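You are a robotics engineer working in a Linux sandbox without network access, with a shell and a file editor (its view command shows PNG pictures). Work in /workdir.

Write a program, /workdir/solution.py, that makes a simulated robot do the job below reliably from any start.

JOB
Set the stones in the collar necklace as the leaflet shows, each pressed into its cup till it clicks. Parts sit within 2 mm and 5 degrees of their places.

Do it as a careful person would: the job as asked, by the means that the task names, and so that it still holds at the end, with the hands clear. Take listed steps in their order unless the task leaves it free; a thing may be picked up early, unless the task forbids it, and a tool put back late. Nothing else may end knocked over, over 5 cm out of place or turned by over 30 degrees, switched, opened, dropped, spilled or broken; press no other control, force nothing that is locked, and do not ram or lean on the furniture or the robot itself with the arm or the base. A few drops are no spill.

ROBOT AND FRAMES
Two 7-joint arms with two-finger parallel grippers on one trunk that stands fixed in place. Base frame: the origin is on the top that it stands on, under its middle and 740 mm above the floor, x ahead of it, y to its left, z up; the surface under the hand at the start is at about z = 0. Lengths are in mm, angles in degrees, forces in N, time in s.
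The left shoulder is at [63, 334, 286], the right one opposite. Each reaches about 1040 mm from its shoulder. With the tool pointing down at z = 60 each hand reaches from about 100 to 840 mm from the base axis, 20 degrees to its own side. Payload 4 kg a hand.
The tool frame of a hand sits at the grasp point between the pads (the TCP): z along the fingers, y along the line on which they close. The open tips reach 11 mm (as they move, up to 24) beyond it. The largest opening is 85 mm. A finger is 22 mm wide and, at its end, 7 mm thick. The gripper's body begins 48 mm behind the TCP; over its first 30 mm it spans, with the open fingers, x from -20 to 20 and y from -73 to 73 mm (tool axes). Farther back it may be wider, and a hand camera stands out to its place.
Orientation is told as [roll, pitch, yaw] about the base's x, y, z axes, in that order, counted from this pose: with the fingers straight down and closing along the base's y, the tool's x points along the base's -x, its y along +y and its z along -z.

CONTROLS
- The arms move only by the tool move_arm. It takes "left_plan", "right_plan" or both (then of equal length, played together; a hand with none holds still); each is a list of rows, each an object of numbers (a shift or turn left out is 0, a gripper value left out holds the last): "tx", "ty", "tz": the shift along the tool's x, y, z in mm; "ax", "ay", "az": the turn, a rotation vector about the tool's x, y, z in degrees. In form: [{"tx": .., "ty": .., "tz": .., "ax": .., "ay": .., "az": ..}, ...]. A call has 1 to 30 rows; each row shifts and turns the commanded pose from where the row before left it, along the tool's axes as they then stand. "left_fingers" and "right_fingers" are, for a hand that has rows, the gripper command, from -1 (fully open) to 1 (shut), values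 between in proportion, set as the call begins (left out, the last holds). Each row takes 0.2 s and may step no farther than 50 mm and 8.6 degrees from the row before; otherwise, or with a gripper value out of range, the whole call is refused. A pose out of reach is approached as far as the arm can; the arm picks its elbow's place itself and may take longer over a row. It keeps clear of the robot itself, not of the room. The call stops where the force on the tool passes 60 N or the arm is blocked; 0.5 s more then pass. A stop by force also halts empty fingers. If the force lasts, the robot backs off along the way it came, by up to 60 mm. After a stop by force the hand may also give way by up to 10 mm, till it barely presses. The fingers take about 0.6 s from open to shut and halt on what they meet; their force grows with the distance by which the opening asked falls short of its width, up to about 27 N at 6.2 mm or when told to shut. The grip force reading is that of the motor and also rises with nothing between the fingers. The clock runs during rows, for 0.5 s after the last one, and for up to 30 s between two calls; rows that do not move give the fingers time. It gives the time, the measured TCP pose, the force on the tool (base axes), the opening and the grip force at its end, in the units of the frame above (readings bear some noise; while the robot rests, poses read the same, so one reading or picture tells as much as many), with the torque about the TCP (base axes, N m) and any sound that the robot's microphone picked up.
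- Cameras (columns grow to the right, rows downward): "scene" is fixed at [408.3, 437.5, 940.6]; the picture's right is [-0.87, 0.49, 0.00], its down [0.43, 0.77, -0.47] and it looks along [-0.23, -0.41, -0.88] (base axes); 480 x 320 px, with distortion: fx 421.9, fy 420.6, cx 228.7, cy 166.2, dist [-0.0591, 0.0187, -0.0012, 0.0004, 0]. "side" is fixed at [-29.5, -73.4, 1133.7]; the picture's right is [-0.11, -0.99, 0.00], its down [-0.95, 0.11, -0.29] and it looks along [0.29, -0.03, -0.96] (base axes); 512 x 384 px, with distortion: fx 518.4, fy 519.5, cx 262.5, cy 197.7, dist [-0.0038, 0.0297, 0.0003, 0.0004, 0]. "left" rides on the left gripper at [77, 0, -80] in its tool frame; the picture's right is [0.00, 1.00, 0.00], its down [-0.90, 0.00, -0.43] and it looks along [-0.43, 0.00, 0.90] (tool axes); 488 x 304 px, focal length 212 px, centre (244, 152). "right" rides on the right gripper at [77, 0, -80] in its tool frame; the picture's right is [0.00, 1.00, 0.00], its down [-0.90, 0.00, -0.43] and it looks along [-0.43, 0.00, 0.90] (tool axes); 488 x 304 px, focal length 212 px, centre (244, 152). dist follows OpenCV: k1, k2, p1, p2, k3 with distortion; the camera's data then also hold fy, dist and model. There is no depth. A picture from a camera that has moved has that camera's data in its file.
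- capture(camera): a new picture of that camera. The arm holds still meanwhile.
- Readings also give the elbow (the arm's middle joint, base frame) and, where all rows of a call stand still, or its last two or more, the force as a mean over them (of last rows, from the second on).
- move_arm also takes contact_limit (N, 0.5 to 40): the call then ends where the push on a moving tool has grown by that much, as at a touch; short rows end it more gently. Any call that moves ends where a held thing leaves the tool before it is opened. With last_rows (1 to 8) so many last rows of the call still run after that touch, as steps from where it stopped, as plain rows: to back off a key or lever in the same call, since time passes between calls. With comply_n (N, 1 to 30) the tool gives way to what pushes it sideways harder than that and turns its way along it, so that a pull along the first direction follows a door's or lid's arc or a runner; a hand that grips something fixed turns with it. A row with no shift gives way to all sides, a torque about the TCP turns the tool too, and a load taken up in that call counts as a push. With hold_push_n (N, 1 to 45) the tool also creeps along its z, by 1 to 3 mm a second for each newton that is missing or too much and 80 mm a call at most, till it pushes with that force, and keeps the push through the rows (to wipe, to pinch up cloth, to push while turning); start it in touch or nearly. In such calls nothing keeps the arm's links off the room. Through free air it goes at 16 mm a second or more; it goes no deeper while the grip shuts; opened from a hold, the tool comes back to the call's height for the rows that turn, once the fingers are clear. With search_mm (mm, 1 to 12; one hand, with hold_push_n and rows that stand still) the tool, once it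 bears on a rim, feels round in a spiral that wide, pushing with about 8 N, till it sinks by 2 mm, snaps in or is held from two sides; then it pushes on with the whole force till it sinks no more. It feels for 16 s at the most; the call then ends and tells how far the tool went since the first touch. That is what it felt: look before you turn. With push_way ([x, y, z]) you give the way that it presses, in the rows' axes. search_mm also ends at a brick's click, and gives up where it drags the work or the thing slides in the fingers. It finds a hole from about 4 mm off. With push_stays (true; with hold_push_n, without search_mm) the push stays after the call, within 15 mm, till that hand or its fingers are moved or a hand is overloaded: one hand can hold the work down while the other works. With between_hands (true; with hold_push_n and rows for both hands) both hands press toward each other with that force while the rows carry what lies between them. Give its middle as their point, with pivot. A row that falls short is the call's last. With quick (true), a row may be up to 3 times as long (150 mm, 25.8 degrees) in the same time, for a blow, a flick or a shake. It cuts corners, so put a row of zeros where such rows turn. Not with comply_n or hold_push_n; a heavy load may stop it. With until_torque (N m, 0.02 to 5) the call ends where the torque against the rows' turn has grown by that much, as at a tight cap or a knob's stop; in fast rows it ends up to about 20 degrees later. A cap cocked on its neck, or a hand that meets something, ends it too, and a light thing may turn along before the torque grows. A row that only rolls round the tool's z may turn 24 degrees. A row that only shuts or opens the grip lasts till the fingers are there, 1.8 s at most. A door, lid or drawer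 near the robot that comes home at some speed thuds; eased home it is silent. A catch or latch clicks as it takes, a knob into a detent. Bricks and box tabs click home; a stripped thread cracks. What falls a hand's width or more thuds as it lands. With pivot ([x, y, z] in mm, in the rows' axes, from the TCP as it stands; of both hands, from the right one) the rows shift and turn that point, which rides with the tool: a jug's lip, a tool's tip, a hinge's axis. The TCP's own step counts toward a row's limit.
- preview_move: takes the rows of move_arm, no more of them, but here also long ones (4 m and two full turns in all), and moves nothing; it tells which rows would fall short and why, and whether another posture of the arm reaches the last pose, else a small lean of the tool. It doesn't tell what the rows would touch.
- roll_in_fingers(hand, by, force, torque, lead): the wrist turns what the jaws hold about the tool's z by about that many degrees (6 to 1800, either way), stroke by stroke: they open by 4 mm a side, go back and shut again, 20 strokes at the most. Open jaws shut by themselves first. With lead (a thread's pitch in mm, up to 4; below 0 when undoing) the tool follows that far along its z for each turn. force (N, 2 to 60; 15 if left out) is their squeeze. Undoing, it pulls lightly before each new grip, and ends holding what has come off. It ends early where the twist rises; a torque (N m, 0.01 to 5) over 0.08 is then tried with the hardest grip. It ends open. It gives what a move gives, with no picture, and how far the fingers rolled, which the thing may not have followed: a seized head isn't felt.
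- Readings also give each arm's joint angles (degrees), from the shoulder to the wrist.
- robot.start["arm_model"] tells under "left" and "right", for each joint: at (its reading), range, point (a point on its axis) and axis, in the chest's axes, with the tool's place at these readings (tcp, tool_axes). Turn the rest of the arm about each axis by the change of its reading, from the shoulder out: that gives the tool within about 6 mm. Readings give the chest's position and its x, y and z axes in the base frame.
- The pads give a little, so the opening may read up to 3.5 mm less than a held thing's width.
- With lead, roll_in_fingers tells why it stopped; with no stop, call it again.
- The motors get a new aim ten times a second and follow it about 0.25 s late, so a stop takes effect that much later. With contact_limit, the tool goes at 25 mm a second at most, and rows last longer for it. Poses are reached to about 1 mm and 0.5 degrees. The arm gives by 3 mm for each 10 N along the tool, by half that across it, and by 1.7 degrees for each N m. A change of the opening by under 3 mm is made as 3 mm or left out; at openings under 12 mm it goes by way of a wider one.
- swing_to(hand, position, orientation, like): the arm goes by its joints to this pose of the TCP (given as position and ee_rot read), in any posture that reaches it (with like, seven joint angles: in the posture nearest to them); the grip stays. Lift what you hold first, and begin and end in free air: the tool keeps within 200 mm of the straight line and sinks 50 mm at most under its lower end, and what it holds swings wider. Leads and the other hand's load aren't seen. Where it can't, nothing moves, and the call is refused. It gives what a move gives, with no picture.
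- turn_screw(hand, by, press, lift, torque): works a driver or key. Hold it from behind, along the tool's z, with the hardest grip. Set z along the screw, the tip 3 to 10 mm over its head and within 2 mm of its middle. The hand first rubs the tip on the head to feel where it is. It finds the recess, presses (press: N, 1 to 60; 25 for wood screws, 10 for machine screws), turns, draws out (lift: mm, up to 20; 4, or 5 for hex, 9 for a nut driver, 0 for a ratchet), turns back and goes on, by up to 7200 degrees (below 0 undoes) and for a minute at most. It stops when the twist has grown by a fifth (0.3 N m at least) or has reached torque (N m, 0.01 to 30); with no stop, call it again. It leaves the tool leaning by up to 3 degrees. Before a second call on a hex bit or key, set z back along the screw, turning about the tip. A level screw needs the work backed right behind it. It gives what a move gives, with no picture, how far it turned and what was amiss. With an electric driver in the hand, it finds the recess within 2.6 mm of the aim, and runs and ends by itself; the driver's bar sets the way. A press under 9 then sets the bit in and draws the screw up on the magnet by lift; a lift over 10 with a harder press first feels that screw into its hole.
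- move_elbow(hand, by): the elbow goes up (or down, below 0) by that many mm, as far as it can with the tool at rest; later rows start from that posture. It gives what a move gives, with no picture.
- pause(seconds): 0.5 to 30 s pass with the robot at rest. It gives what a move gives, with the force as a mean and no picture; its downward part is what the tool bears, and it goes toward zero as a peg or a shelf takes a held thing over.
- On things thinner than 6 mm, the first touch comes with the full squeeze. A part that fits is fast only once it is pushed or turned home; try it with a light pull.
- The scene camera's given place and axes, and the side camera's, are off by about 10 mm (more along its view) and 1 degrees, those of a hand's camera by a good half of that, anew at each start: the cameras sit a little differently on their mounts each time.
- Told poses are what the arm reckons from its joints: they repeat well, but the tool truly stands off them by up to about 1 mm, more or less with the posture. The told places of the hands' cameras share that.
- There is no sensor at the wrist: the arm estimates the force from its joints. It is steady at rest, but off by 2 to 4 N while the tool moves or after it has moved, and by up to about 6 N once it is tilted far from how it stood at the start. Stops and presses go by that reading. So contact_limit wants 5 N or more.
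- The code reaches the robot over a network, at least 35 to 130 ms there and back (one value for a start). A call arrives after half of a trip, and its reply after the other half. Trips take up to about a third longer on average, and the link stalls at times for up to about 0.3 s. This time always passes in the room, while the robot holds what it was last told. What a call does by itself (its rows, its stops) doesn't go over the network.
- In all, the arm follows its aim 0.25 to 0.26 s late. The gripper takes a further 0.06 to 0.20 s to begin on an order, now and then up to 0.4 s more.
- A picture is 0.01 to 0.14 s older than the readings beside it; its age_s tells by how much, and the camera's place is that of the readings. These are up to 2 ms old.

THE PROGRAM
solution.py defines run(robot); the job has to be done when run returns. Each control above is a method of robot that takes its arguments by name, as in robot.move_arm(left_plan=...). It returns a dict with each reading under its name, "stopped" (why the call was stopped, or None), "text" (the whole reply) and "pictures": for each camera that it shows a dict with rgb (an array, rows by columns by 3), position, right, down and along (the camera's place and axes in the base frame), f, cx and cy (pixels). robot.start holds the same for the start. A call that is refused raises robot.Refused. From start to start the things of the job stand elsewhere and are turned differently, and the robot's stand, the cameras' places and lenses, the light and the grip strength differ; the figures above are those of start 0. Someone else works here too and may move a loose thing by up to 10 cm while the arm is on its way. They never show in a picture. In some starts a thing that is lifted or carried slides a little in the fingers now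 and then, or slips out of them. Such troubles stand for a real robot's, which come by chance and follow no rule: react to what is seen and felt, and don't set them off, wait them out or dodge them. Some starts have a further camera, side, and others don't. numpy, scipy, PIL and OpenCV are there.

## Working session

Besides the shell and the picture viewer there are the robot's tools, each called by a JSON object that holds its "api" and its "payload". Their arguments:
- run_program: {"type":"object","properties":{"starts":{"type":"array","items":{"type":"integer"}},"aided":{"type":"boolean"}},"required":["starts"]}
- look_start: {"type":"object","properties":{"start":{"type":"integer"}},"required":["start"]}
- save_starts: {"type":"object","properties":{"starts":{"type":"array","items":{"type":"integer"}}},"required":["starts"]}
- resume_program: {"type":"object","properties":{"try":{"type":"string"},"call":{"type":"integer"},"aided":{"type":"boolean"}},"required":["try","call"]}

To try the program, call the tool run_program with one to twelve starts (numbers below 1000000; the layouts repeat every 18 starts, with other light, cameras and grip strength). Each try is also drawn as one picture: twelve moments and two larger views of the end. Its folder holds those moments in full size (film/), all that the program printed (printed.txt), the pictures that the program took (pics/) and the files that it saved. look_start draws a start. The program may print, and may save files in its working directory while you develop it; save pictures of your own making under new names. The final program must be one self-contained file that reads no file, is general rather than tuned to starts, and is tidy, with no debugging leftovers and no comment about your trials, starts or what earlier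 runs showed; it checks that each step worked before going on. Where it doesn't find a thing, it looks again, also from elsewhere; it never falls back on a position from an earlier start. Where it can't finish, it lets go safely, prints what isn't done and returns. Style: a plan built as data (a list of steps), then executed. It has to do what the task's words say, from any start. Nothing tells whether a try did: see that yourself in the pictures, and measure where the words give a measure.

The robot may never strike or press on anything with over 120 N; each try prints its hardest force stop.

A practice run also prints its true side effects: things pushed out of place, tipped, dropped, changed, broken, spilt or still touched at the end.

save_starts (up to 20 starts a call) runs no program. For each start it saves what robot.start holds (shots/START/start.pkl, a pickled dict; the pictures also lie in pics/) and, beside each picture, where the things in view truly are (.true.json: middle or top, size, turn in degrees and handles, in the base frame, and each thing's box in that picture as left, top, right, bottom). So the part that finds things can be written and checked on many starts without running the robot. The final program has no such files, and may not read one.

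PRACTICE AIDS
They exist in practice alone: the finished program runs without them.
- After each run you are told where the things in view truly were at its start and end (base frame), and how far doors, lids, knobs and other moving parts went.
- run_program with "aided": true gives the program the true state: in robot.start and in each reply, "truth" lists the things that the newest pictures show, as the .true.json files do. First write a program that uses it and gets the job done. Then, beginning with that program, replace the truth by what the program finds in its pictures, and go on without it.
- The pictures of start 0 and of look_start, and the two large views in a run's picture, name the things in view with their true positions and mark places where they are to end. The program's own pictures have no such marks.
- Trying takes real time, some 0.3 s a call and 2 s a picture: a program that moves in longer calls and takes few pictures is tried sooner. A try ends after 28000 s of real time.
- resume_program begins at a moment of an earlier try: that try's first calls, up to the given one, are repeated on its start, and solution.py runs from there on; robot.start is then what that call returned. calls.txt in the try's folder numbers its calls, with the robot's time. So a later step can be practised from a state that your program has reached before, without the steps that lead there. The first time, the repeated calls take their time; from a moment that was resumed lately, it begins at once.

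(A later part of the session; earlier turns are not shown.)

```bash
cd /workdir; cat dev/parts/e_plan.py
```

```text
# ------------------------------------------------------------------------------------------------
# Planning grips and ways
# ------------------------------------------------------------------------------------------------

# The hand behind its fingers as balls (x, y, z, radius) in the tool frame; the last is the camera.
HAND_BALLS = np.array([(0, 30, -58, 21), (0, -30, -58, 21), (0, 0, -62, 22), (0, 0, -95, 38),
                       (0, 0, -130, 42), (0, 0, -180, 44), (0, 0, -245, 44), (0, 0, -310, 46),
                       (77, 0, -90, 24)], float)
BALL_MARGIN = 14.0
TRAVEL_Z, LOOK_Z, HOVER = 88.0, 66.0, 35.0
OPEN_MIDDLE = np.array([310.0, 0.0, 135.0])
PICK_SLACK, PUT_SLACK = 8.0, 5.0        # how much wider than the stone the fingers open
BAND_MIDDLE = (CHAMFER + BAND_TOP) / 2
TIP_CLEARANCE = {"set": 2.3, "turn": 0.3, "shift": 0.9, "rescue": 0.9}     # over the stone's lowest point
SPARE_PLACES = [(u, v, MAT_Z) for u in (-20, 30, 80, 130) for v in (-175, -230, -285)]


@functools.lru_cache(maxsize=None)
def hand_probes(opening):
    """Points of the fingers and the balls of the hand, as (x, y, z, radius) in the tool frame."""
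    tip, inner = tip_reach(opening), opening / 2
    finger = np.vstack([
        box_corners((-11, -4, 4, 11), (inner, inner + PAD_THICKNESS), (tip, tip - 10, tip - 22)),
        box_corners((-8, 0, 8), (inner + 14,), (tip - 6, tip - 18, tip - 30)),
        box_corners((-15, 15), (inner + 1, inner + 12, inner + 24), (tip - 40,))])
    return np.vstack([with_z(finger, 0), with_z(finger * [1, -1, 1], 0), HAND_BALLS])


class Room:
    """What the hand has to keep clear of, as upright prisms."""

    def __init__(self, board, stones, wanted=None):
        self.board, posts = board, []
        for cup in board.cups:
            x, y, _ = board.necklace(cup.place)
            posts.append((x, y, RADII[cup.kind] + RIM_WIDTH + 0.2, RIM_Z))
            if cup.filled:
                posts.append((x, y, RADII[cup.kind], HOME_Z + STONE_HEIGHT))
        for stone in stones:
            if stone is not wanted:
                x, y, z = stone.middle
                flat = stone.pose is not None and stone.pose.tilt < 5
                radius = RADII[stone.kind or "teardrop"]
                posts.append((x, y, radius + 0.5, z + 7) if flat else (x, y, radius + 2, z + 11))
            elif stone.on_pad:
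                wires = board.necklace(with_z(board.wires, RIM_Z))
                posts += [(x, y, 2.5, z) for x, y, z in wires[np.linalg.norm(wires - stone.middle, axis=1) < 40]]
        self.posts = np.vstack([COLUMNS, posts])

    def gap(self, poses, opening):
        """The least sideways gap between the hand in these poses and what it doesn't pass over."""
        probes = hand_probes(round(opening))
        points = np.vstack([pose(probes[:, :3]) for pose in poses])
        radius = np.tile(probes[:, 3], len(poses))
        bottom = points[:, 2] - radius - np.where(radius > 0, 4.0, 0.2)
        local = self.board.frame.local(points)
        to_leaflet = local[:, 0] - MAT_BOX[0] + 10 + 0.3 * points[:, 2]
        sides = np.column_stack([
            np.linalg.norm(points[:, None, :2] - self.posts[:, :2], axis=2) - self.posts[:, 2],
            outside_box(local, MAT_BOX), outside_box(local, PAD_BOX), to_leaflet, np.full(len(points), -50.0)])
        tops = np.r_[self.posts[:, 3], MAT_Z, PAD_Z, 280.0, TABLE_Z]
        return float((np.where(bottom[:, None] < tops, sides, 200.0).min(axis=1)
                      - radius - BALL_MARGIN * (radius > 0)).min())

    def awkwardness(self, hand, pose, opening):
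        """A cost of working at a pose and of hovering over it; infinite where that can't be done."""
        poses = [pose, pose.shifted(HOVER * UP)]
        strain = max(hand.strain(each) for each in poses)
        gap = self.gap(poses, opening) if strain < 0.95 else 0.0
        return 2 * strain ** 2 + 0.25 * max(0.0, 6 - gap) if gap > 1 else np.inf

    def way(self, hand, start, end, opening):
        """The poses of a way from start to end that passes over the stones, or None."""
        def raised(pose):
            return pose.at_height(max(pose.p[2], TRAVEL_Z))

        def drawn_out(pose):
            offset = OPEN_MIDDLE - pose.p
            return pose.shifted(offset * 120 / max(120, np.linalg.norm(offset))).at_height(OPEN_MIDDLE[2])

        def righted(pose):
            return tool_pose(pose.p, yaw_and_lean(pose.R)[0])

        choices = [(raised,), (raised, righted), (raised, drawn_out), (raised, drawn_out, righted),
                   (raised, drawn_out, drawn_out, righted)]
        if np.linalg.norm(end.p - start.p) < 40:
            choices.insert(0, ())
        allowed = min(0.5, self.gap([start], opening)), max(1.0, hand.strain(start))
        for stages in choices:
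            out, back = ([*itertools.accumulate(stages, lambda pose, stage: stage(pose), initial=pose)]
                         for pose in (start, end))
            way = hand.route(*out[1:], *back[::-1], start=start)
            if self.gap(way, opening) >= allowed[0] and max(map(hand.strain, way)) <= allowed[1]:
                return way
        return None


@dataclass
class Transfer:
    """How a hand takes a stone and where it lets go of it."""
    cost: float
    hand: Hand
    width: float
    held: Pose          # the stone in the tool's frame
    pick: Pose
    put: Pose = None
    cup: Cup = None


def grip_lines(stone):
    """The level lines along which fingers can close on the band: (point, direction, width)."""
    outline, pose = OUTLINES[stone.kind], stone.pose
    normals = edge_normals(outline)
    if 12 < pose.tilt < 168:
        normals = np.outer((1, -1), unit(np.cross(UP, pose.R[:, 2])) @ pose.R[:, :2])
    for normal in normals:
        across, along = outline @ normal, outline @ [-normal[1], normal[0]]
        faces = [along[across > across.max() - 0.3], along[across < across.min() + 0.3]]
        low, high = max(face.min() for face in faces), min(face.max() for face in faces)
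        if len(normals) == 2 or (high > low - 0.5 and min(map(len, faces)) > 1):
            point = normal * (across.max() + across.min()) / 2 + np.array([-normal[1], normal[0]]) * (low + high) / 2
            yield with_z(point, BAND_MIDDLE), with_z(normal, 0), float(np.ptp(across))


def any_lines(stone):
    """Level lines through the stone in all directions, for where it can't be taken by two faces."""
    point = np.array([0.0, 0.0, BAND_MIDDLE])
    for direction in with_z(DIRECTIONS, 0) @ stone.pose.R:
        across = (SHAPES[stone.kind].corners - point) @ direction
        yield point + direction * (across.max() + across.min()) / 2, direction, float(np.ptp(across))


def pitch_pairs(stone, aim):
    """The pitches of the tool at taking and at letting go, with a cost for each pair."""
    tilt = stone.pose.tilt
    if aim != "turn":
        pitches = {"set": range(-30, 31, 10), "shift": range(-30, 51, 10), "rescue": (-20, 0, 20)}[aim]
        return [(pitch, pitch, (pitch / 25) ** 2) for pitch in pitches]
    turns = [(tilt - 90, 0.0)] if tilt > 130 else [(tilt - left, left / 25) for left in (0, 15, 28) if left < tilt]
    pairs = [(low, low + by, cost + (low / 35) ** 2 + ((low + by) / 70) ** 2)
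             for by, cost in turns for low in range(-35, 1, 5) if low + by <= 72]
    return pairs + [(high, low, cost) for low, high, cost in pairs]


def grips(stone, aim):
    """Ways to hold the stone, as (cost, width, stone in the tool's frame, pitch at letting go)."""
    shape, pose = SHAPES[stone.kind], stone.pose
    lines = list(any_lines(stone) if aim == "rescue" else grip_lines(stone))
    narrowest = min(width for _, _, width in lines)
    patch = box_corners((-1.5, 0, 1.5), (0,), np.linspace(-2.7, 2.7, 10))
    floors = [pose(shape.corners)[:, 2].min() + 0.9]
    if aim == "rescue" and stone.on_pad and floors[0] < RIM_Z:
        floors.append(RIM_Z + 0.4)
    for (point, direction, width), (first, last, cost) in itertools.product(lines, pitch_pairs(stone, aim)):
        closing = unit((pose.R @ direction) * [1, 1, 0])
        turned = turn(closing * (last - first)) @ pose.R
        if aim == "turn" and angle_between(turned[:, 2], UP) > pose.tilt - abs(last - first) + 2:
            continue
        height = ((point - shape.corners) @ turned[2]).max()
        rotation = tool_pose(point, bearing(closing) - 90, first).R.T @ pose.R
        touching = patch @ np.array([np.cross(direction, UP), direction, UP]) @ rotation.T
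        if aim == "turn":       # a stone that is left on its side should lie low
            cost += 0.5 * (height - 7) * (pose.tilt > 130)
        else:
            cost += 0.4 * (width - narrowest)
        for floor, offset in itertools.product(floors, (0, 2, -2, 3.5, -3.5, 5, -5, 7.5, -7.5)):
            rooms = pose(point)[2] - floor, height - TIP_CLEARANCE[aim]
            depth = min(5.0, *((room - PAD_HALF_WIDTH * abs(np.sin(pitch)) - offset * np.sin(pitch)) / np.cos(pitch)
                               for room, pitch in zip(rooms, np.radians([first, last]))))
            covered = np.mean((touching[:, 2] < depth) & (abs(touching[:, 0] + offset) < PAD_HALF_WIDTH))
            if covered >= (0.15 if aim == "rescue" else 0.5):
                held = Pose(np.array([offset, 0, tip_reach(width) - depth]) - rotation @ point, rotation)
                yield cost + 5 * (1 - covered) + 0.06 * abs(offset), width, held, last


def puts(transfer, kind, pitch, cup, room):
    """The tool's poses at which it could let go: over the cup, or over a spare place on the mat."""
    if cup is not None:
        for spin in range(0, 360, SYMMETRY[kind]):
            yield room.board.necklace @ Pose(with_z(cup.place[:2], SEATED_Z), about_z(spin)) @ transfer.held.inverse()
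        return
    for place in room.board.frame(SPARE_PLACES):
        if (np.linalg.norm(room.posts[:, :2] - place[:2], axis=1) - room.posts[:, 2]).min() > 28:
            for yaw in range(0, 360, 30):
                rotation = tool_pose(place, yaw, pitch).R @ transfer.held.R
                yield standing_on(SHAPES[kind], rotation, place, MAT_Z) @ transfer.held.inverse()


def pressing_pose(point, put):
    """The upright tool with its shut fingertips on a seated stone, turned as it let go of it."""
    return tool_pose(with_z(point[:2], SEATED_Z + STONE_HEIGHT + tip_reach(0)), yaw_and_lean(put.R)[0])


def detour(hand, start, end):
    change = hand.polar(end) - hand.polar(start)
    return abs(change[3]) / 250 + np.linalg.norm(end.p - start.p) / 600


def completed(transfer, kind, pitch, cup, room):
    """The transfer with its best place of letting go; at an infinite cost if there is none."""
    hand, options = transfer.hand, [(np.inf, None)]
    for put in puts(transfer, kind, pitch, cup, room):
        if cup is None or hand.strain(pressing_pose(put.p, put)) < 0.85:
            cost = room.awkwardness(hand, put, transfer.width + PUT_SLACK) + detour(hand, transfer.pick, put)
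            options.append((cost, put))
    cost, put = min(options, key=lambda option: option[0])
    return replace(transfer, cost=transfer.cost + cost, put=put, cup=cup)


def plan_transfers(stone, aim, cup, hands, room):
    """Transfers that set, turn, shift or rescue a stone, the best first."""
    holds, transfers = list(grips(stone, aim)), []
    for hand in hands:
        picks = []
        for cost, width, held, pitch in holds:
            pick = stone.pose @ held.inverse()
            cost += room.awkwardness(hand, pick, width + PICK_SLACK)
            if np.isfinite(cost):
                cost += 1.5 if hand.parked else detour(hand, hand.goal, pick) + 0.5 * (not hovers(hand, pick))
                picks.append((Transfer(cost, hand, width, held, pick), pitch))
        taken = []
        for transfer, pitch in sorted(picks, key=lambda pick: pick[0].cost):
            apart = [abs(turn_vector(other.pick.R.T @ transfer.pick.R)).max() for other in taken]
            if len(taken) < 10 and min(apart, default=90) > 4:
                transfer = completed(transfer, stone.kind, pitch, cup, room)
                if np.isfinite(transfer.cost):
                    taken.append(transfer)
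        transfers += taken
    return sorted(transfers, key=lambda transfer: transfer.cost)


def hovers(hand, pick):
    """Whether the hand stands about over this pose."""
    return (np.linalg.norm(hand.goal.p - pick.p - HOVER * UP) < 7
            and np.linalg.norm(turn_vector(hand.goal.R.T @ pick.R)) < 17)


def viewpoints(hand, point, distance, room, unlike=None):
    """Tool poses from which the camera sees a point from about that far, the best first."""
    options = []
    for twist, pitch, ahead in itertools.product(range(30, 331, 20), (0, 15, -15, 28, -28), (0, 9, 20, 30)):
        pose = tool_pose(point, bearing(point - hand.shoulder) + twist, pitch)
        sight = pose.R @ turn([0, -ahead, 0]) @ UP
        pose = pose.shifted(-distance * sight - pose.R @ CAMERA_IN_TOOL)
        slant = angle_between(sight, -UP)
        if slant < 46:
            farther = max(0.0, (pose.p[2] - LOOK_Z) / sight[2])
            pose = pose.shifted(-farther * sight)
            cost = room.awkwardness(hand, pose, 60) + (pitch / 30) ** 2 + (slant / 30) ** 2
            cost += farther / 25 + 0.3 * (ahead == 0)
            cost += 0 if hand.parked else detour(hand, hand.goal, pose)
            cost += 3 * (unlike is not None and angle_between(sight, point - unlike.camera.p) < 25)
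            options.append((cost, pose))
    return [pose for cost, pose in sorted(options, key=lambda option: option[0]) if np.isfinite(cost)]
```

```bash
cd /workdir; cat dev/parts/f_job.py; cat dev/debug.py
```

```text
# ------------------------------------------------------------------------------------------------
# Doing the job
# ------------------------------------------------------------------------------------------------

CLOSE_LOOK, WIDE_LOOK, LOOK_OPENING = 140.0, 225.0, 50.0
FAIR_FIT = 0.6          # the largest misfit at which it is known how a stone lies
ATTEMPTS = 16
# Where to try for the cup's opening, along and across the fingers' width.
HOPS = [(0, 0, 0), (1.6, 0, 0), (-1.6, 0, 0), (0.8, 1.4, 0), (-0.8, -1.4, 0), (0.8, -1.4, 0), (-0.8, 1.4, 0),
        (3.2, 0, 0), (-3.2, 0, 0)]


class Job:
    def __init__(self, robot):
        self.hands = [Hand(robot, side) for side in ("left", "right")]
        self.hand = self.hands[0]
        self.cups = [Cup(step, kind, np.array([u, v, RIM_Z])) for step, kind, u, v in PLAN]
        self.board = None
        self.stones = []        # the loose stones that have been seen
        self.carried = None     # the stone in the fingers, with its transfer
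        self.mislaid = set()    # the kinds of stone that may have come to lie on the necklace
        self.troubled = False

    def room(self, wanted=None):
        return Room(self.board, self.stones, wanted)

    def empty_cups(self):
        return [cup for cup in self.cups if not cup.filled]

    def all_found(self):
        return len(self.stones) >= len(self.empty_cups())

    # Getting ready

    def prepare(self):
        self.hands[1].park()
        necklace = self.find_necklace()
        for hand in self.hands:
            self.use(hand)
            necklace = self.calibrate(necklace)
        self.search(OPEN_MIDDLE, self.all_found)

    def find_necklace(self):
        hand = self.hand
        for x, y in ((330, -80), (330, 80), (290, -220), (400, -80)):
            hand.move(*hand.route(tool_pose((x, y, 260), 180)), opening=FULL_OPENING)
            score, necklace, _ = match_necklace(hand.look(), self.cups, np.array([x - 70.0, y]), 160,
                                                range(0, 360, 5))
            if score > 0.55:
                return necklace
        raise Trouble("the necklace wasn't found")

    def calibrate(self, necklace):
        """Find the camera's mount from the cups, seen from all round, and the height by a touch."""
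        hand, sighted = self.hand, []
        twists = sorted((60, 130, 200, 280), reverse=bool(hand.polar(hand.goal)[3] > 180))
        for twist, aside in zip(twists + [165, 95, 240], itertools.cycle((55, -55))):
            middle = necklace([95, 0, 0])
            yaw = bearing(middle - hand.shoulder) + twist
            way = hand.route(tool_pose(middle + about_z(yaw) @ [20, aside, 125], yaw))
            if not hand.can_follow(way):
                continue
            hand.move(*way, opening=FULL_OPENING)
            view = hand.look()
            yaws = bearing(necklace.R[:, 0]) + np.arange(-4, 5)
            scales = (1.0,) if sighted else np.arange(0.88, 1.13, 0.02)
            _, seen, scale = match_necklace(view, self.cups, middle, 30, yaws, scales)
            sightings = sight_cups(view, seen, self.cups, scale, 3.0)
            if len(sightings) >= 2:
                sighted.append((view, sightings))
                hand.mount, necklace, _ = adjust(sighted, necklace)
            if len(sighted) >= 4:
                break
        else:
            raise Trouble("the cups can't be made out")
        views = [view for view, _ in sighted]
        self.feel_height(necklace([20, 0, PAD_Z]))
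        for view in views:
            view.refresh()
        sighted = [(view, sight_cups(view, necklace, self.cups) or old) for view, old in sighted]
        hand.mount, necklace, misses = adjust(sighted, necklace)
        say('calibrated', hand.side, hand.mount, hand.bias, necklace.p, bearing(necklace.R[:, 0]), misses)  # DBG
        if misses > 1.5:
            raise Trouble("the camera can't be calibrated")
        self.board = self.board or Board(necklace, self.cups)
        hand.bias += necklace([95, 0, 0]) - self.board.frame([95, 0, 0])
        for view in views:
            view.refresh()
        hand.white = self.board.mat_colour(views)
        for view in views:
            self.note(view)
        return self.board.frame

    def feel_height(self, point):
        hand, z = self.hand, point[2] + tip_reach(0)
        above = tool_pose(with_z(point[:2], TRAVEL_Z), bearing(point - hand.shoulder) + 180)
        hand.move(*hand.route(above), above.at_height(z + 6), opening=0)
        for _ in range(3):
            if hand.move(above.at_height(z - 4), step=2, contact=5) and abs(hand.pose.p[2] - z) < 2.5:
                hand.bias[2] += hand.pose.p[2] - z
                break
        hand.move(above)

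    def use(self, hand):
        if hand is not self.hand:
            say('switch to', hand.side)  # DBG
            self.retire()
            self.hand.park()
            self.hand = hand
        hand.unpark()

    def retire(self):
        """Bring the working hand upright and high over the open middle of the table."""
        hand = self.hand
        twist = np.clip(hand.polar(hand.goal)[3], 80, 280)
        point = np.array([330.0, 30.0 * hand.outward, 220.0])
        pose = tool_pose(point, bearing(point - hand.shoulder) + twist)
        if not self.travel(pose):
            hand.move(hand.goal.at_height(max(hand.goal.p[2], 150)))
            hand.swing(pose)

    def travel(self, end, opening=None, then=(), wanted=None):
        """Go to a pose by a clear way, if there is one and the arm can go on along another."""
        hand = self.hand
        way = self.room(wanted).way(hand, hand.goal, end, opening or hand.opening)
        say('   no way', hand.polar(hand.goal), hand.polar(end)) if way is None else 0  # DBG
        if way is None or not hand.can_follow([*way, *then]):
            return False
        hand.move(*way, opening=opening)
        return True

    # Finding stones

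    def look_at(self, point, distance, unlike=None):
        opening = FULL_OPENING if distance > CLOSE_LOOK else LOOK_OPENING
        for hand in sorted(self.hands, key=lambda hand: hand.parked):
            poses = viewpoints(hand, point, distance, self.room(), unlike)
            if poses:
                self.use(hand)
            for pose in poses[:9:2]:
                if self.travel(pose, opening):
                    view = hand.look()
                    self.note(view)
                    return view
        raise Trouble("there is no place to look from")

    def note(self, view):
        """Bring the necklace's pose and the list of loose stones up to date with a picture."""
        self.board.follow(view)
        self.board.mask(view)
        astray = self.mislaid & {cup.kind for cup in self.empty_cups()}
        seen = spot_stones(view, self.board, "pearl" in astray)
        for stone in list(self.stones):
            match = min(seen, key=lambda other: np.linalg.norm(other.middle - stone.middle), default=None)
            if match is not None and np.linalg.norm((match.middle - stone.middle)[:2]) < 14:
                seen.remove(match)
                if stone.pose is None:
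                    stone.kind, stone.middle = match.kind or stone.kind, match.middle
            elif view.covers(stone.middle, 16) and np.linalg.norm(view.camera.p - stone.middle) < 200:
                self.stones.remove(stone)
        self.stones += seen
        [say('  stray', stone.kind, stone.middle, truth_near(stone.middle)) for stone in seen if stone.on_pad]  # DBG

    def search(self, near, enough):
        """Look over the table, outward from a place, till enough has been found."""
        grid = level_grid(range(0, 480, 40), range(-490, 360, 40), MAT_Z).reshape(-1, 3)
        unseen = [point for point in grid if self.board.in_reach(point)]
        while unseen and not enough():
            target = min(unseen, key=lambda point: np.linalg.norm(point - near))
            patch = [point for point in unseen if np.linalg.norm(point - target) < 100]
            try:
                view = self.look_at(np.mean(patch, axis=0), WIDE_LOOK)
            except Trouble:
                view = None
            unseen = [point for point in unseen if point is not target and not (view and view.covers(point))]
            say('  searched', np.mean(patch, axis=0), len(unseen), len(self.stones))  # DBG

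    def measure(self, stone, view):
        """Fit the stone to this picture and the one before; tell whether that is enough to take it."""
        kinds = [stone.kind]
        if stone.kind in (None, "pearl") and (stone.pose is None or stone.pose.tilt > 100):
            kinds = {cup.kind for cup in self.empty_cups()}
        choices = [stone.views[-1:] + [view]] + [[view]] * bool(stone.views and not stone.on_pad)
        for views in choices:
            result = measure_stone(views, stone.middle, kinds, self.board)
            say('  fit', stone.kind, len(views), result and (result[0], result[1](MIDDLE), result[1].tilt, bearing(result[1].R[:, 0]), result[2]), truth_near(stone.middle))  # DBG
            if result is not None and (result[2] < FAIR_FIT or (stone.on_pad and len(views) > 1)):
                stone.kind, stone.pose, stone.misfit = result
                stone.middle, stone.views = stone.pose(MIDDLE), views
                return len(views) > 1 or (stone.pose.tilt < 1 and stone.misfit < 0.3 and not stone.on_pad)
        stone.pose, stone.views = None, [view]
        return False

    def examine(self, stone):
        stone.views = []
        for _ in range(4):
            view = self.look_at(stone.middle, CLOSE_LOOK, unlike=stone.views[-1] if stone.views else None)
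            if stone not in self.stones:
                return False
            if self.measure(stone, view):
                return True
        self.stones.remove(stone)
        return False

    def find(self, kind):
        """A loose stone of this kind, or one that lies in the way on the pad, measured from close by."""
        def candidates():
            strays = [stone for stone in self.stones if stone.on_pad and stone.failures < 4]
            return strays or [stone for stone in self.stones if stone.kind in (kind, None)]

        for _ in range(len(self.cups)):
            self.search(self.hand.goal.p, candidates)
            if not candidates():
                break
            stone = min(candidates(), key=lambda stone: (stone.kind is None, stone.failures,
                                                         np.linalg.norm(stone.middle - self.hand.goal.p)))
            if self.examine(stone) and stone in candidates():
                return stone
        raise Trouble(f"no loose {kind} stone was found")

    # Moving stones

    def transfers(self, stone, cup):
        """What can be done with a stone: set it, else turn it gem up, else move it to a better place."""
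        aims = ["shift", "rescue"]
        if stone.pose.tilt > 12:
            aims.insert(0, "turn")
        elif stone.pose.tilt < 1 and stone.kind == cup.kind:
            aims.insert(0, "set")
        if stone.misfit >= FAIR_FIT or stone.failures > 2:
            aims.reverse()
        for aim in aims:
            transfers = plan_transfers(stone, aim, cup if aim == "set" else None, self.hands, self.room(stone))
            say('  plan', aim, [(t.hand.side[0], round(t.cost, 1), round(t.hand.polar(t.pick)[5]), round(t.hand.polar(t.pick)[3])) for t in transfers[:6]], len(transfers))  # DBG
            yield from sorted(transfers, key=lambda transfer: transfer.hand is not transfers[0].hand)

    def approach(self, stone, cup):
        """Choose a transfer and hover over the stone, looking till the hand stands right for it."""
        for _ in range(5):
            for transfer in self.transfers(stone, cup):
                pick, put = transfer.pick, transfer.put
                onward = self.room(stone).way(transfer.hand, pick, put.shifted(HOVER * UP), transfer.width)
                if onward is None:
                    continue
                if transfer.hand is self.hand and hovers(self.hand, pick):
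                    if self.hand.can_follow([pick, *onward, put]):
                        return transfer
                    continue
                self.use(transfer.hand)
                if self.travel(pick.shifted(HOVER * UP), LOOK_OPENING, [pick, *onward, put], wanted=stone):
                    break
            else:
                raise Trouble(f"there is no way to take the {stone.kind} stone")
            view = self.hand.look()
            self.note(view)
            if stone not in self.stones or not self.measure(stone, view):
                raise Trouble("the stone doesn't lie as it did")
        raise Trouble("the stone can't be measured well")

    def take(self, stone, transfer):
        hand, pick = self.hand, transfer.pick
        hand.move(pick.shifted(16 * UP), step=10, opening=transfer.width + PICK_SLACK)
        for _ in range(2):
            if not hand.move(pick, step=3, contact=7) or hand.pose.p[2] < pick.p[2] + 1.0:
                break
        else:
            raise Trouble("a finger came down on something")
        hand.grip(0)
        say('  took', hand.pose.p - pick.p, 'gap', hand.opening, transfer.width, 'held', transfer.held.p, 'pitch', hand.polar(pick)[5], hand.polar(transfer.put)[5], hand.joints)  # DBG
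        self.stones.remove(stone)
        self.carried = stone, transfer
        transfer.held = transfer.held.shifted(hand.pose.local(pick.p) * [1, 0, 1])
        if hand.opening < 6 or (transfer.cup and not -2.0 < hand.opening - transfer.width < 1.6):
            raise Trouble("the fingers didn't close on the stone's band")

    def carry(self, pose):
        if not self.travel(pose):
            raise Trouble("there is no way to carry the stone")
        if self.hand.opening < 6:
            raise Trouble("the stone has left the fingers")

    def let_go(self):
        """Open a little and lift the fingers off the stone; the stone, where it was left."""
        (stone, transfer), hand = self.carried, self.hand
        middle = hand.pose(transfer.held(MIDDLE))
        hand.grip(max(hand.opening, transfer.width) + PUT_SLACK)
        self.carried = None
        self.stones.append(Stone(stone.kind, middle, failures=-1))
        hand.move(hand.goal.shifted(18 * UP), step=6)
        return self.stones[-1]

    def put_down(self, put):
        self.carry(put.shifted(10 * UP))
        self.hand.move(put.shifted(-0.7 * UP), step=2, pushing=True)
        say('  put', self.hand.pose.p - put.p, self.hand.force, self.hand.joints)  # DBG
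        self.let_go()

    def aim_at_cup(self, transfer):
        """Look at the cup from over it; the tool's pose that seats the held stone there."""
        cup, put = transfer.cup, transfer.put
        ahead = unit(put.R[:, 0] * [1, 1, 0])
        for back in (20, 38, 55):
            self.carry(put.shifted(HOVER * UP - (back + max(0, 25 * put.R[2, 0])) * ahead))
            view = self.hand.look()
            middle = self.board.follow(view).get(cup)
            say('  hover cup', None if middle is None else (middle - self.board.frame(cup.place)), 'true', truth_in_hand(view), transfer.held([0, 0, 6]))  # DBG
            VIEWS[-1].update(held=(transfer.held.p, transfer.held.R), kind=cup.kind)  # DBG
            if middle is not None:
                stone = put @ transfer.held
                spin = wrap(bearing(self.board.necklace.R[:, 0]) - bearing(stone.R[:, 0]), SYMMETRY[cup.kind])
                return Pose(with_z(middle[:2], SEATED_Z), about_z(spin) @ stone.R) @ transfer.held.inverse()
        raise Trouble("the cup can't be made out")

    def seat(self, transfer):
        """Lower the stone into its cup; where it bears on the rim, try again a little aside."""
        hand, heights = self.hand, {}
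        put = self.aim_at_cup(transfer)
        put = EXPERIMENT(self, put)  # DBG
        hand.move(put.shifted(18 * UP), put.shifted(6 * UP), step=20)
        say('  above', about_z(yaw_and_lean(put.R)[0]).T @ (hand.pose.p - put.p))  # DBG
        for hop in HOPS + [None]:
            hop = hop or min(heights, key=heights.get)
            heights[hop] = hand.probe(put.shifted(about_z(yaw_and_lean(put.R)[0]) @ hop))
            say('  seat', hop, about_z(yaw_and_lean(put.R)[0]).T @ (hand.pose.p - put.p), hand.force)  # DBG
            if heights[hop] < max(0.7, max(heights.values()) - 1.2):
                hand.move(hand.goal.at_height(hand.pose.p[2]), pushing=True)
                return
            if heights[hop] > 7:
                break
        raise Trouble("the stone doesn't sink into its cup")

    def press(self, stone):
        """Press the seated stone home with the shut fingertips."""
        hand, top = self.hand, pressing_pose(stone.middle, self.hand.goal)
        hand.move(top.shifted(10 * UP), opening=0)
        unloaded = hand.force
        height = hand.probe(top)
        say('  top', top.local(hand.pose.p) * [1, 1, -1], hand.force, hand.opening)  # DBG
        if not -2.5 < height < 0.8:
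            raise Trouble("the stone doesn't sit in its cup")
        hand.press(top, unloaded)
        hand.move(top.shifted(12 * UP), pushing=True)
        if not hand.has_heard("snap"):
            raise Trouble("the stone didn't snap in")

    def free_hand(self):
        """Lift the hand and lay down what it may still hold."""
        hand = self.hand
        hand.move(hand.goal.at_height(max(hand.goal.p[2], TRAVEL_Z)), step=20)
        if self.carried is not None and hand.opening >= 6:
            stone, transfer = self.carried
            pitch = hand.polar(transfer.pick)[5]
            put = completed(replace(transfer, pick=hand.goal), stone.kind, pitch, None, self.room()).put
            if put is None:
                raise Trouble("there is no place to lay the stone down")
            self.put_down(put)
        self.carried = None

    def recover(self):
        """After a trouble, free the hand and look where it was for a stone that has gone astray."""
        carried, place = self.carried, with_z(self.hand.pose.p[:2], PAD_Z)
        self.free_hand()
        self.troubled = False
        if carried is not None:
            view = self.look_at(place, WIDE_LOOK)
            if not self.all_found():
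                self.look_at(place, WIDE_LOOK, unlike=view)
            self.search(place, self.all_found)

    def advance(self, cup):
        """Bring a stone into the cup, or one step nearer to it."""
        stone = self.find(cup.kind)
        stone.failures += 1
        transfer = self.approach(stone, cup)
        self.take(stone, transfer)
        if transfer.cup is None:
            self.put_down(transfer.put)
        else:
            self.seat(transfer)
            self.press(self.let_go())

    def fill(self, cup):
        for hand in self.hands:
            hand.sounds.clear()
        for _ in range(ATTEMPTS):
            try:
                if self.troubled:
                    self.recover()
                self.advance(cup)
            except Trouble as trouble:
                print(f"Step {cup.step}, {cup.kind}: {trouble}; trying again.")
                self.troubled = True
                self.mislaid.add(cup.kind)
            if self.hand.has_heard("snap"):
                cup.filled, place = True, self.board.necklace(cup.place)
                self.stones = [stone for stone in self.stones if np.linalg.norm((stone.middle - place)[:2]) > 8]
                return
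        raise Trouble(f"a {cup.kind} stone couldn't be set")

    def finish(self):
        """Leave nothing in the fingers, and the hand clear of the work."""
        for _ in range(3):
            try:
                self.free_hand()
                if self.board is not None:
                    self.retire()
                return
            except Trouble as trouble:
                print(f"Clearing the hand: {trouble}.")


def run(robot):
    robot = Logged(robot)  # DBG
    job = Job(robot)
    JOB[0] = job  # DBG
    try:
        job.prepare()
        for cup in job.cups:
            say('CUP', cup.kind, cup.place)  # DBG
            job.fill(cup)
    except Trouble as trouble:
        print(f"Stopped: {trouble}.")
    finally:  # DBG
        dump(job)  # DBG
    job.finish()
    left = [f"step {cup.step} {cup.kind}" for cup in job.empty_cups()]
    print("Not done: " + ", ".join(left) + "." if left else "All stones are set.")


import pickle, time
JOB=[None]; LOG=[]; LAST=[None]; TRUTH=[[]]; NCALL=[0]; VIEWS=[]; T0=time.time()
def fmt(x):
    if isinstance(x,np.ndarray): return '['+' '.join(f'{v:.1f}' if abs(v)>=10 else f'{v:.2f}' for v in x.ravel())+']'
    if isinstance(x,(float,np.floating)): return f'{x:.2f}'
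    if isinstance(x,(tuple,list)): return '('+' '.join(fmt(v) for v in x)+')'
    return str(x)
DBGF=[None]; TIMES={}
def say(*a):
    if DBGF[0] is None: DBGF[0]=open('dbg.txt','w') if 'data' not in __import__('sys').modules else __import__('sys').stdout
    _print(f'#{NCALL[0]}',*[fmt(x) for x in a],flush=True,file=DBGF[0])
import builtins; _print=builtins.print
if 'data' not in __import__('sys').modules:
    def print(*a):
        say('PRINT',*a)
        if 'trying again' not in str(a[0]): _print(*a)
def truth_near(p):
    T=[t for t in TRUTH[0] if 'stone' in t['name']]
    if not T: return ''
    t=min(T,key=lambda t:np.linalg.norm(t['centre']-p)); return f"T:{t['name'][:4]} {t['centre']} y{t['yaw']} t{t['tilt']}"
def truth_in_hand(view):
    T=[t for t in TRUTH[0] if 'stone' in t['name']]
    if not T: return ''
    t=min(T,key=lambda t:np.linalg.norm(t['centre']-view.tool([0,0,20]))); return view.tool.local(t['centre']),t['tilt']
class Logged:
    def __init__(s,r): s.r=r; s.start=r.start; s.Refused=r.Refused
    def __getattr__(s,n):
        def f(**k):
            t=time.time(); rep=getattr(s.r,n)(**k); NCALL[0]+=1; LAST[0]=rep; TIMES.setdefault(n+'_search'*('search_mm' in k),[]).append(time.time()-t)
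            if rep.get('truth') is not None and n=='capture': TRUTH[0]=rep['truth']
            if rep.get('stopped') and 'as much as' not in rep['stopped']: say('   STOP',rep['stopped'][:90],rep['left_wrist_force'],rep['right_wrist_force'],rep['left_joint angles'],rep['right_joint angles'])
            if rep.get('heard') and 'snap' not in str(rep['heard']): say('   HEARD',rep['heard'])
            return rep
        return f
_look=Hand.look
def look(h):
    rep=h.robot.capture(camera=h.side); v=View(h,rep['pictures'][h.side])
    pic=dict(rep['pictures'][h.side]); pic['rgb']=cv2.imencode('.png',pic['rgb'])[1]
    VIEWS.append(dict(tag=NCALL[0],side=h.side,pic=pic,told=(h.told.p,h.told.R),opening=h.opening,truth=rep.get('truth'),joints=h.joints))
    if JOB[0] and JOB[0].board: b=JOB[0].board; VIEWS[-1].update(necklace=(b.necklace.p,b.necklace.R),filled=[c.filled for c in b.cups])
    return v
Hand.look=look
def dump(job):
    say('real time',time.time()-T0,'cpu',time.process_time(),[(k,len(v),round(sum(v))) for k,v in TIMES.items()])
    pickle.dump(dict(log=VIEWS,err=LOG,hands={h.side:(h.mount,h.bias,job.board.frame.p,job.board.frame.R,h.white) for h in job.hands if job.board is not None}),open('log.pkl','wb'))
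def EXPERIMENT(job,put): return put
```

```bash
cd /workdir/dev; cat data.py vis.py show.py t3.py p1.py t1.py
```

```text
import pickle,glob,sys,numpy as np,cv2,re
sys.path.insert(0,'/workdir/dev')
from show import *
np.set_printoptions(suppress=True,linewidth=200,precision=2)
for f in sorted(glob.glob('/workdir/dev/parts/[a-z]_*.py')): exec(compile(open(f).read(),f,'exec'))
exec(open('/workdir/dev/debug.py').read())
class FakeHand:
    def __init__(s,mount,bias): s.mount,s.bias=mount,bias
def cups_at(run):
    L=[(int(l.split()[0][1:])) for l in open(f'/workdir/runs/{run}/dbg.txt') if ' CUP ' in l]
    return lambda tag:sum(t<tag for t in L)-1
def new_cups(n=0): return [Cup(st,k,np.array([u,v,RIM_Z]),i<n) for i,(st,k,u,v) in enumerate(PLAN)]
def load(run,keep=None):
    d=pickle.load(open(f'/workdir/runs/{run}/log.pkl','rb')); out=[]; which=cups_at(run)
    for e in d['log']:
        if e['side'] not in d['hands'] or (keep and not keep(e)): continue
        m,b,bp,bR,*w=d['hands'][e['side']]
        if e['pic']['rgb'].ndim<3: e['pic']['rgb']=cv2.imdecode(e['pic']['rgb'],1)
        h=FakeHand(m,b); h.white=w[0] if w else None; h.told=Pose(*e['told']); h.opening=e['opening']
        v=View(h,e['pic']); v.tag=e['tag']; v.truth=e['truth']; v.run=run; v.side=e['side']; v.e=e; out.append(v)
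        v.board=Board(Pose(bp,bR),new_cups(max(0,which(v.tag))))
        if e.get('necklace'):
            v.board.necklace=Pose(*e['necklace'])
            for c,fl in zip(v.board.cups,e['filled']): c.filled=fl
    return out
from data import *
def overlay(sg,kind,pose):
    col,gem,gold=sg.debug; im=np.clip(col*1.2,0,255).astype('u1').transpose(1,0,2).copy()
    for m,c in ((gem,(255,0,0)),(gold,(0,0,255))):
        cs,_=cv2.findContours(np.ascontiguousarray(m.T).astype('u1'),cv2.RETR_EXTERNAL,cv2.CHAIN_APPROX_NONE); cv2.drawContours(im,cs,-1,c,1)
    if pose is not None:
        sh=SHAPES[kind]; n=len(OUTLINES[kind]); L=sg.eye.local(pose(sh.corners)); q=((L[:,:2]/L[:,2:]*sg.distance+sg.HALF)/sg.CELL).astype('f4')
        for part in (q[:3*n],q[3*n:]): cv2.polylines(im,[np.round(cv2.convexHull(part)*16).astype('i4')],True,(0,255,0),1,cv2.LINE_AA,4)
    return im[24:-24,24:-24]
import sys,cv2,numpy as np
def grid(ims,cols,scale=1,labels=None,interp=cv2.INTER_CUBIC):
    ims=[cv2.resize(i,None,fx=scale,fy=scale,interpolation=interp) for i in ims]
    H=max(i.shape[0] for i in ims);W=max(i.shape[1] for i in ims)
    rows=(len(ims)+cols-1)//cols
    m=np.zeros((rows*H,cols*W,3),np.uint8)
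    for k,i in enumerate(ims):
        i=i.copy()
        if labels: cv2.putText(i,str(labels[k]),(3,14),0,0.45,(255,255,0),1)
        m[k//cols*H:k//cols*H+i.shape[0],k%cols*W:k%cols*W+i.shape[1]]=i
    return m
def save(name,m): cv2.imwrite(name,np.ascontiguousarray(m[...,::-1]))
from vis import *
import time
def test(r,tags,P,kinds):
    vs=load(r,lambda e:e['tag'] in tags); b=vs[0].board
    for v in vs: b.follow(v); b.mask(v)
    t=time.time(); res=measure_stone(vs,np.array(P,float),kinds,b); print(r,tags,res and (res[0],res[1](MIDDLE),res[1].tilt,res[2]),time.time()-t)
    return [overlay(Sighting(v,np.array(P,float),res[0]),res[0],res[1]) for v in vs]
ims=test('013_start13',(222,264),(419,-82,28),set(OUTLINES))+test('013_start13',(222,307),(419,-82,28),set(OUTLINES))+test('013_start13',(279,264),(419,-82,28),set(OUTLINES))
ims+=test('013_start9',(515,518),(337,-44,31),['round'])
L=[l for l in open('../runs/013_start7/dbg.txt') if 'fit round 2' in l and '31.0]' in l][:3]; print(L)
for r in ('013_start7','013_start6'):
  L=[l for l in open(f'../runs/{r}/dbg.txt') if 'fit round 2' in l and '31.0]' in l][:3]
  for l in L:
    t=int(l.split()[0][1:]); P=eval(re.search(r'T:\w+ (\[.*?\])',l).group(1)); print(l.strip())
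    ims+=test(r,(t-3,t),P,['round'])
save('a.png',grid(ims,8,1.2))
from data import *
import json,time
class Rb: start=pickle.load(open('../shots/0/start.pkl','rb'))
def layout(s):
    T={}
    for f in glob.glob(f'../shots/{s}/pics/*.true.json')+glob.glob(f'../shots/{s+18}/pics/*.true.json'):
        for t in json.load(open(f))['things']:
            if 'stone' in t['name']: T[tuple(t['centre'])]=t
    out=[]
    for c,t in T.items():
        k=t['name'].split()[0]; R=about_z(t['yaw']-90)@turn([0,t['tilt'],0]); c=np.array(c,float)
        p=standing_on(SHAPES[k],R,c,10 if c[2]>13 else 0); out.append(Stone(k,p(MIDDLE),p))
    if s==15 and not any(x.middle[0]<30 for x in out):
        p=Pose(np.array([13,-241,0.]),about_z(10)); out.append(Stone('round',p(MIDDLE),p))
    return out
def feasible(room,t):
    h=t.hand; start=tool_pose([300,0,90],bearing([300,0,0]-h.shoulder)+180)
    W=[room.way(h,a,b,o) for a,b,o in ((start,t.pick.shifted(HOVER*UP),LOOK_OPENING),(t.pick.shifted(HOVER*UP),t.pick,30),(t.pick,t.put.shifted(HOVER*UP),30),(t.put.shifted(HOVER*UP),t.put,30),(t.put.shifted(18*UP),start,50))]
    return ''.join('.' if w else 'X' for w in W)
if __name__=='__main__':
  for s in map(int,sys.argv[1:]):
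    job=Job(Rb); job.board=Board(necklace_pose(351.5 if s in(0,5,12,15) else 401.5,-118,180),job.cups); job.stones=layout(s)
    for h in job.hands: h.parked=True
    line=[]
    for cup in job.cups:
        st=[x for x in job.stones if x.kind==cup.kind]
        if not st: continue
        st=st[0]; t0=time.time()
        for aim in (['turn'] if st.pose.tilt>12 else ['set'])+["shift","rescue"]:
            T=plan_transfers(st,aim,cup if aim=='set' else None,job.hands,job.room(st))
            if T: break
        t=T[0] if T else None
        w=[feasible(job.room(st),t) for t in T[:1]]
        if w!=['.....']: w=[feasible(job.room(st),t) for t in T[:6]]
        vp=[len(viewpoints(h,st.middle,140,job.room())) for h in job.hands]
        if not t or aim!='set' or t.cost>6 or len(w)!=1 or len(T)<4 or sum(vp)<10:
            print(s,st.kind,st.middle.round(),round(st.pose.tilt),aim,len(T),t and (t.hand.side,round(t.cost,1),round(t.hand.polar(t.pick)[5]),round(t.hand.polar(t.put)[5]),fmt(t.held.p),round(t.width,1)),*w,vp)
        line.append(f"{t.hand.side[0]}{round(t.hand.polar(t.pick)[5])}" if t else '--')
        job.stones.remove(st); cup.filled=True
    print(s,' '.join(line))
from data import *
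import time
for s in map(int,sys.argv[1:]):
    r=f'013_start{s}'; neck=None; miss=0; n=0; which=cups_at(r); fp=[]; t0=time.time()
    for v in load(r,lambda e:e['tag']>15):
        if neck is not None: v.board.necklace=neck
        seen=v.board.follow(v); neck=v.board.necklace
        if 'held' in v.e:
            n+=1; cup=v.board.cups[which(v.tag)]
            if cup not in seen: miss+=1; print('  miss',v.tag,cup.kind,len(seen),v.covers(neck(cup.place),1))
        else:
            v.board.mask(v)
            for st in spot_stones(v,v.board):
                if st.middle[2]>PAD_Z:
                    T=[t for t in (v.truth or []) if 'stone' in t['name'] and t['centre'][2]!=30 and np.linalg.norm(t['centre']-st.middle)<12]
                    fp.append((v.tag,st.kind,fmt(v.board.necklace.local(st.middle)[:2]),bool(T)))
    print(s,n,miss,v.board.frame.local(neck([95,0,0])),wrap(bearing(neck.R[:,0])-bearing(v.board.frame.R[:,0])),time.time()-t0)
    print('   true',sum(x[3] for x in fp),'false',[x[:3] for x in fp if not x[3]])
```

```bash
cd /workdir; awk '{n=substr($1,2)+0} n>=120 && n<=290' runs/019_start8/dbg.txt | cut -c1-200
```

```text
#123   top [-0.74 0.29 -0.40] [-0.80 -2.40 10.4] 0.00
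#124    press [-0.41 -1.85 -6.86] [0.53 -0.62 -0.60] [0.30 -1.40 14.2] ()
#125    press [-0.53 -4.42 -12.6] [0.33 -0.92 -1.70] [-1.50 1.00 26.5] (snap)
#126 CUP pearl [28.8 71.2 27.0]
#129   fit pearl 1 (pearl [258.4 273.3 5.20] 0.00 -166.86 0.07) T:pear [258.0, 273.0, 6.0] y33.0 t0
#129   plan set ((r 3.00 0 286) (r 3.00 0 256) (r 3.20 0 226) (r 3.50 0 136) (r 3.60 0 106) (r 3.70 0 316)) 15
#132   fit pearl 2 (pearl [257.9 273.3 5.20] 0.00 -118.38 0.07) T:pear [258.0, 273.0, 6.0] y33.0 t0
#132   plan set ((r 2.50 0 275) (r 3.00 0 305) (r 3.10 0 245) (r 3.40 10 274) (r 3.40 -10 275) (r 3.60 0 125)) 16
#136   took [1.22 0.03 -0.35] gap 13.50 13.52 held [0.00 0.00 26.7] pitch 0.00 0.00 (49.20 76.70 -68.40 58.80 67.00 79.20 63.50)
#139   hover cup [-0.63 0.26 0.00] true ([1.64 1.31 20.3] 0) [1.18 0.00 20.3]
#140   above [-0.34 0.37 6.00]
#141   seat (0 0 0) [0.41 0.06 0.30] [-2.40 -3.50 10.6]
#146   top [-0.84 0.80 -0.40] [-0.90 -0.90 10.2] 0.00
#147    press [-0.38 -1.34 -6.37] [0.79 -0.80 -0.70] [-0.90 -2.00 15.7] ()
#148    press [-1.23 -3.54 -10.6] [0.49 -1.00 -1.30] [-1.50 0.40 23.9] (snap)
#149 CUP pearl [28.8 -71.2 27.0]
#152   fit None 1 (pearl [196.3 272.1 6.76] 90.00 -6.84 0.69) T:pear [196.0, 271.0, 7.0] y-9.0 t90
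#155   fit None 2 (pearl [196.7 271.9 6.76] 90.00 -8.82 0.75) T:pear [196.0, 271.0, 7.0] y-9.0 t90
#155   fit None 1 (pearl [196.7 271.9 6.76] 90.00 -9.10 0.62) T:pear [196.0, 271.0, 7.0] y-9.0 t90
#158   fit None 2 (pearl [196.3 272.2 6.76] 90.00 -7.59 0.77) T:pear [196.0, 271.0, 7.0] y-9.0 t90
#158   fit None 1 (pearl [196.3 272.2 6.76] 90.00 -7.16 0.73) T:pear [196.0, 271.0, 7.0] y-9.0 t90
#161   fit None 2 (pearl [196.3 271.8 6.76] 90.00 -9.20 0.76) T:pear [196.0, 271.0, 7.0] y-9.0 t90
#161   fit None 1 (pearl [196.3 271.8 6.76] 90.00 -9.64 0.61) T:pear [196.0, 271.0, 7.0] y-9.0 t90
#164   searched [164.0 268.0 10.0] 189 12
#167   fit None 1 (pearl [196.0 272.0 6.76] 90.00 -8.54 0.67) T:pear [196.0, 271.0, 7.0] y-9.0 t90
#170   fit None 2 (pearl [197.2 272.3 6.76] 90.00 -5.67 0.83) T:pear [196.0, 271.0, 7.0] y-9.0 t90
#170   fit None 1 (pearl [197.5 275.4 6.76] 90.00 172.79 0.76) T:pear [196.0, 271.0, 7.0] y-9.0 t90
#173   fit None 2 (pearl [196.6 272.3 6.76] 90.00 -7.77 0.81) T:pear [196.0, 271.0, 7.0] y-9.0 t90
#173   fit None 1 (pearl [196.6 272.2 6.76] 90.00 -8.43 0.65) T:pear [196.0, 271.0, 7.0] y-9.0 t90
#176   fit None 2 (pearl [197.0 272.3 6.76] 90.00 -11.19 0.81) T:pear [196.0, 271.0, 7.0] y-9.0 t90
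#176   fit None 1 (pearl [197.6 275.2 6.76] 90.00 171.24 0.77) T:pear [196.0, 271.0, 7.0] y-9.0 t90
#179   searched [164.0 268.0 10.0] 204 12
#182   fit None 1 (pearl [196.7 272.1 6.76] 90.00 -8.56 0.66) T:pear [196.0, 271.0, 7.0] y-9.0 t90
#185   fit None 2 (pearl [197.2 272.4 6.76] 90.00 -12.69 0.91) T:pear [196.0, 271.0, 7.0] y-9.0 t90
#185   fit None 1 (pearl [197.9 275.5 6.76] 90.00 168.86 0.84) T:pear [196.0, 271.0, 7.0] y-9.0 t90
#188   fit None 2 (pearl [196.8 271.9 6.76] 90.00 -11.33 0.90) T:pear [196.0, 271.0, 7.0] y-9.0 t90
#188   fit None 1 (pearl [196.9 272.0 6.76] 90.00 -8.57 0.68) T:pear [196.0, 271.0, 7.0] y-9.0 t90
#191   fit None 2 (pearl [196.6 272.2 6.76] 90.00 -6.91 0.84) T:pear [196.0, 271.0, 7.0] y-9.0 t90
#191   fit None 1 (pearl [197.0 275.3 6.76] 90.00 171.70 0.76) T:pear [196.0, 271.0, 7.0] y-9.0 t90
#194   searched [240.0 270.0 10.0] 196 12
#197   fit None 1 (pearl [197.0 275.0 6.76] 90.00 170.98 0.79) T:pear [196.0, 271.0, 7.0] y-9.0 t90
#200   fit None 2 (pearl [196.8 272.2 6.76] 90.00 -8.00 0.75) T:pear [196.0, 271.0, 7.0] y-9.0 t90
#200   fit None 1 (pearl [196.8 272.2 6.76] 90.00 -8.94 0.53) T:pear [196.0, 271.0, 7.0] y-9.0 t90
#203   fit pearl 2 (pearl [196.6 272.0 6.76] 90.00 -6.68 0.37) T:pear [196.0, 271.0, 7.0] y-9.0 t90
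#203   plan turn () 0
#203   plan shift () 0
#203   plan rescue ((r 1.90 0 303) (r 2.10 0 102) (r 2.10 20 273) (r 2.10 0 92) (r 2.10 0 293) (r 2.20 20 283)) 14
#206   fit pearl 2 (pearl [197.2 272.7 6.76] 90.00 -5.83 0.22) T:pear [196.0, 271.0, 7.0] y-9.0 t90
#206   plan turn () 0
#206   plan shift () 0
#206   plan rescue ((r 1.30 0 303) (r 1.60 0 293) (r 2.00 0 102) (r 2.00 0 313) (r 2.10 20 283) (r 2.10 0 92)) 14
#210   took [-0.25 0.16 -0.99] gap 14.00 14.97 held [-1.59 4.84 19.4] pitch -0.00 0.00 (51.70 79.00 -75.50 64.10 73.70 82.00 86.90)
#213   put [-0.09 0.23 -1.09] [-0.20 -0.20 -0.20] (33.90 74.50 -75.70 84.30 73.00 77.90 65.60)
#218   fit pearl 1 (pearl [270.8 168.0 16.8] 90.00 -19.01 0.35) T:pear [271.0, 167.0, 17.0] y-20.0 t90
#221   fit pearl 2 (pearl [272.4 169.4 16.8] 90.00 -18.65 0.42) T:pear [271.0, 167.0, 17.0] y-20.0 t90
#221   plan turn ((l 5.80 -5 110) (l 6.40 -10 110) (l 6.50 -15 110) (l 6.90 -20 110) (l 7.40 -25 111) (l 7.80 0 110)) 6
#221 switch to left
#229   fit pearl 2 (pearl [269.5 165.2 15.2] 0.00 -76.67 0.15) T:pear [271.0, 167.0, 17.0] y-20.0 t90
#229   plan set ((l 3.10 0 96) (l 3.20 -10 126) (l 3.40 -10 96) (r 3.40 0 201) (r 3.40 0 81) (r 3.40 0 141)) 20
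#233   took [1.10 -1.39 1.25] gap 14.30 13.52 held [0.00 0.00 26.7] pitch 0.00 0.00 (34.30 29.00 -4.90 139.20 11.90 12.10 71.60)
#236   hover cup [0.37 0.42 0.00] true ([-2.54 0.13 21.1] 90) [-0.59 0.00 21.9]
#237   above [-0.57 -0.59 7.40]
#238   seat (0 0 0) [-1.84 -0.73 -1.40] [-0.70 1.50 4.90]
#243   top [-0.32 -1.68 1.90] [0.20 3.50 11.4] 0.00
#243 PRINT Step 2, pearl: the stone doesn't sit in its cup; trying again.
#250   searched [386.7 -10.0 10.0] 204 11
#253   stray pearl [340.4 -202.5 28.0] T:pear [374.0, -189.0, 30.0] y-29.0 t0
#253   stray pearl [317.0 -175.3 28.0] T:pear [333.0, -147.0, 30.0] y139.0 t0
#253   stray pearl [347.1 -171.3 28.0] T:pear [333.0, -147.0, 30.0] y139.0 t0
#253   searched [343.3 -123.3 10.0] 177 14
#262   stray pearl [343.1 -205.3 28.0] T:pear [374.0, -189.0, 30.0] y-29.0 t0
#262   searched [360.0 -170.0 10.0] 202 12
#268   stray pearl [342.9 -206.0 28.0] T:pear [374.0, -189.0, 30.0] y-29.0 t0
#268   searched [360.0 -170.0 10.0] 202 12
#274   stray pearl [343.1 -205.5 28.0] T:pear [374.0, -189.0, 30.0] y-29.0 t0
#274   searched [360.0 -170.0 10.0] 202 12
#280   stray pearl [343.3 -205.5 28.0] T:pear [374.0, -189.0, 30.0] y-29.0 t0
#280   searched [360.0 -170.0 10.0] 202 12
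#286   searched [386.7 -170.0 10.0] 205 11
#289   searched [294.5 -242.7 10.0] 173 11
```

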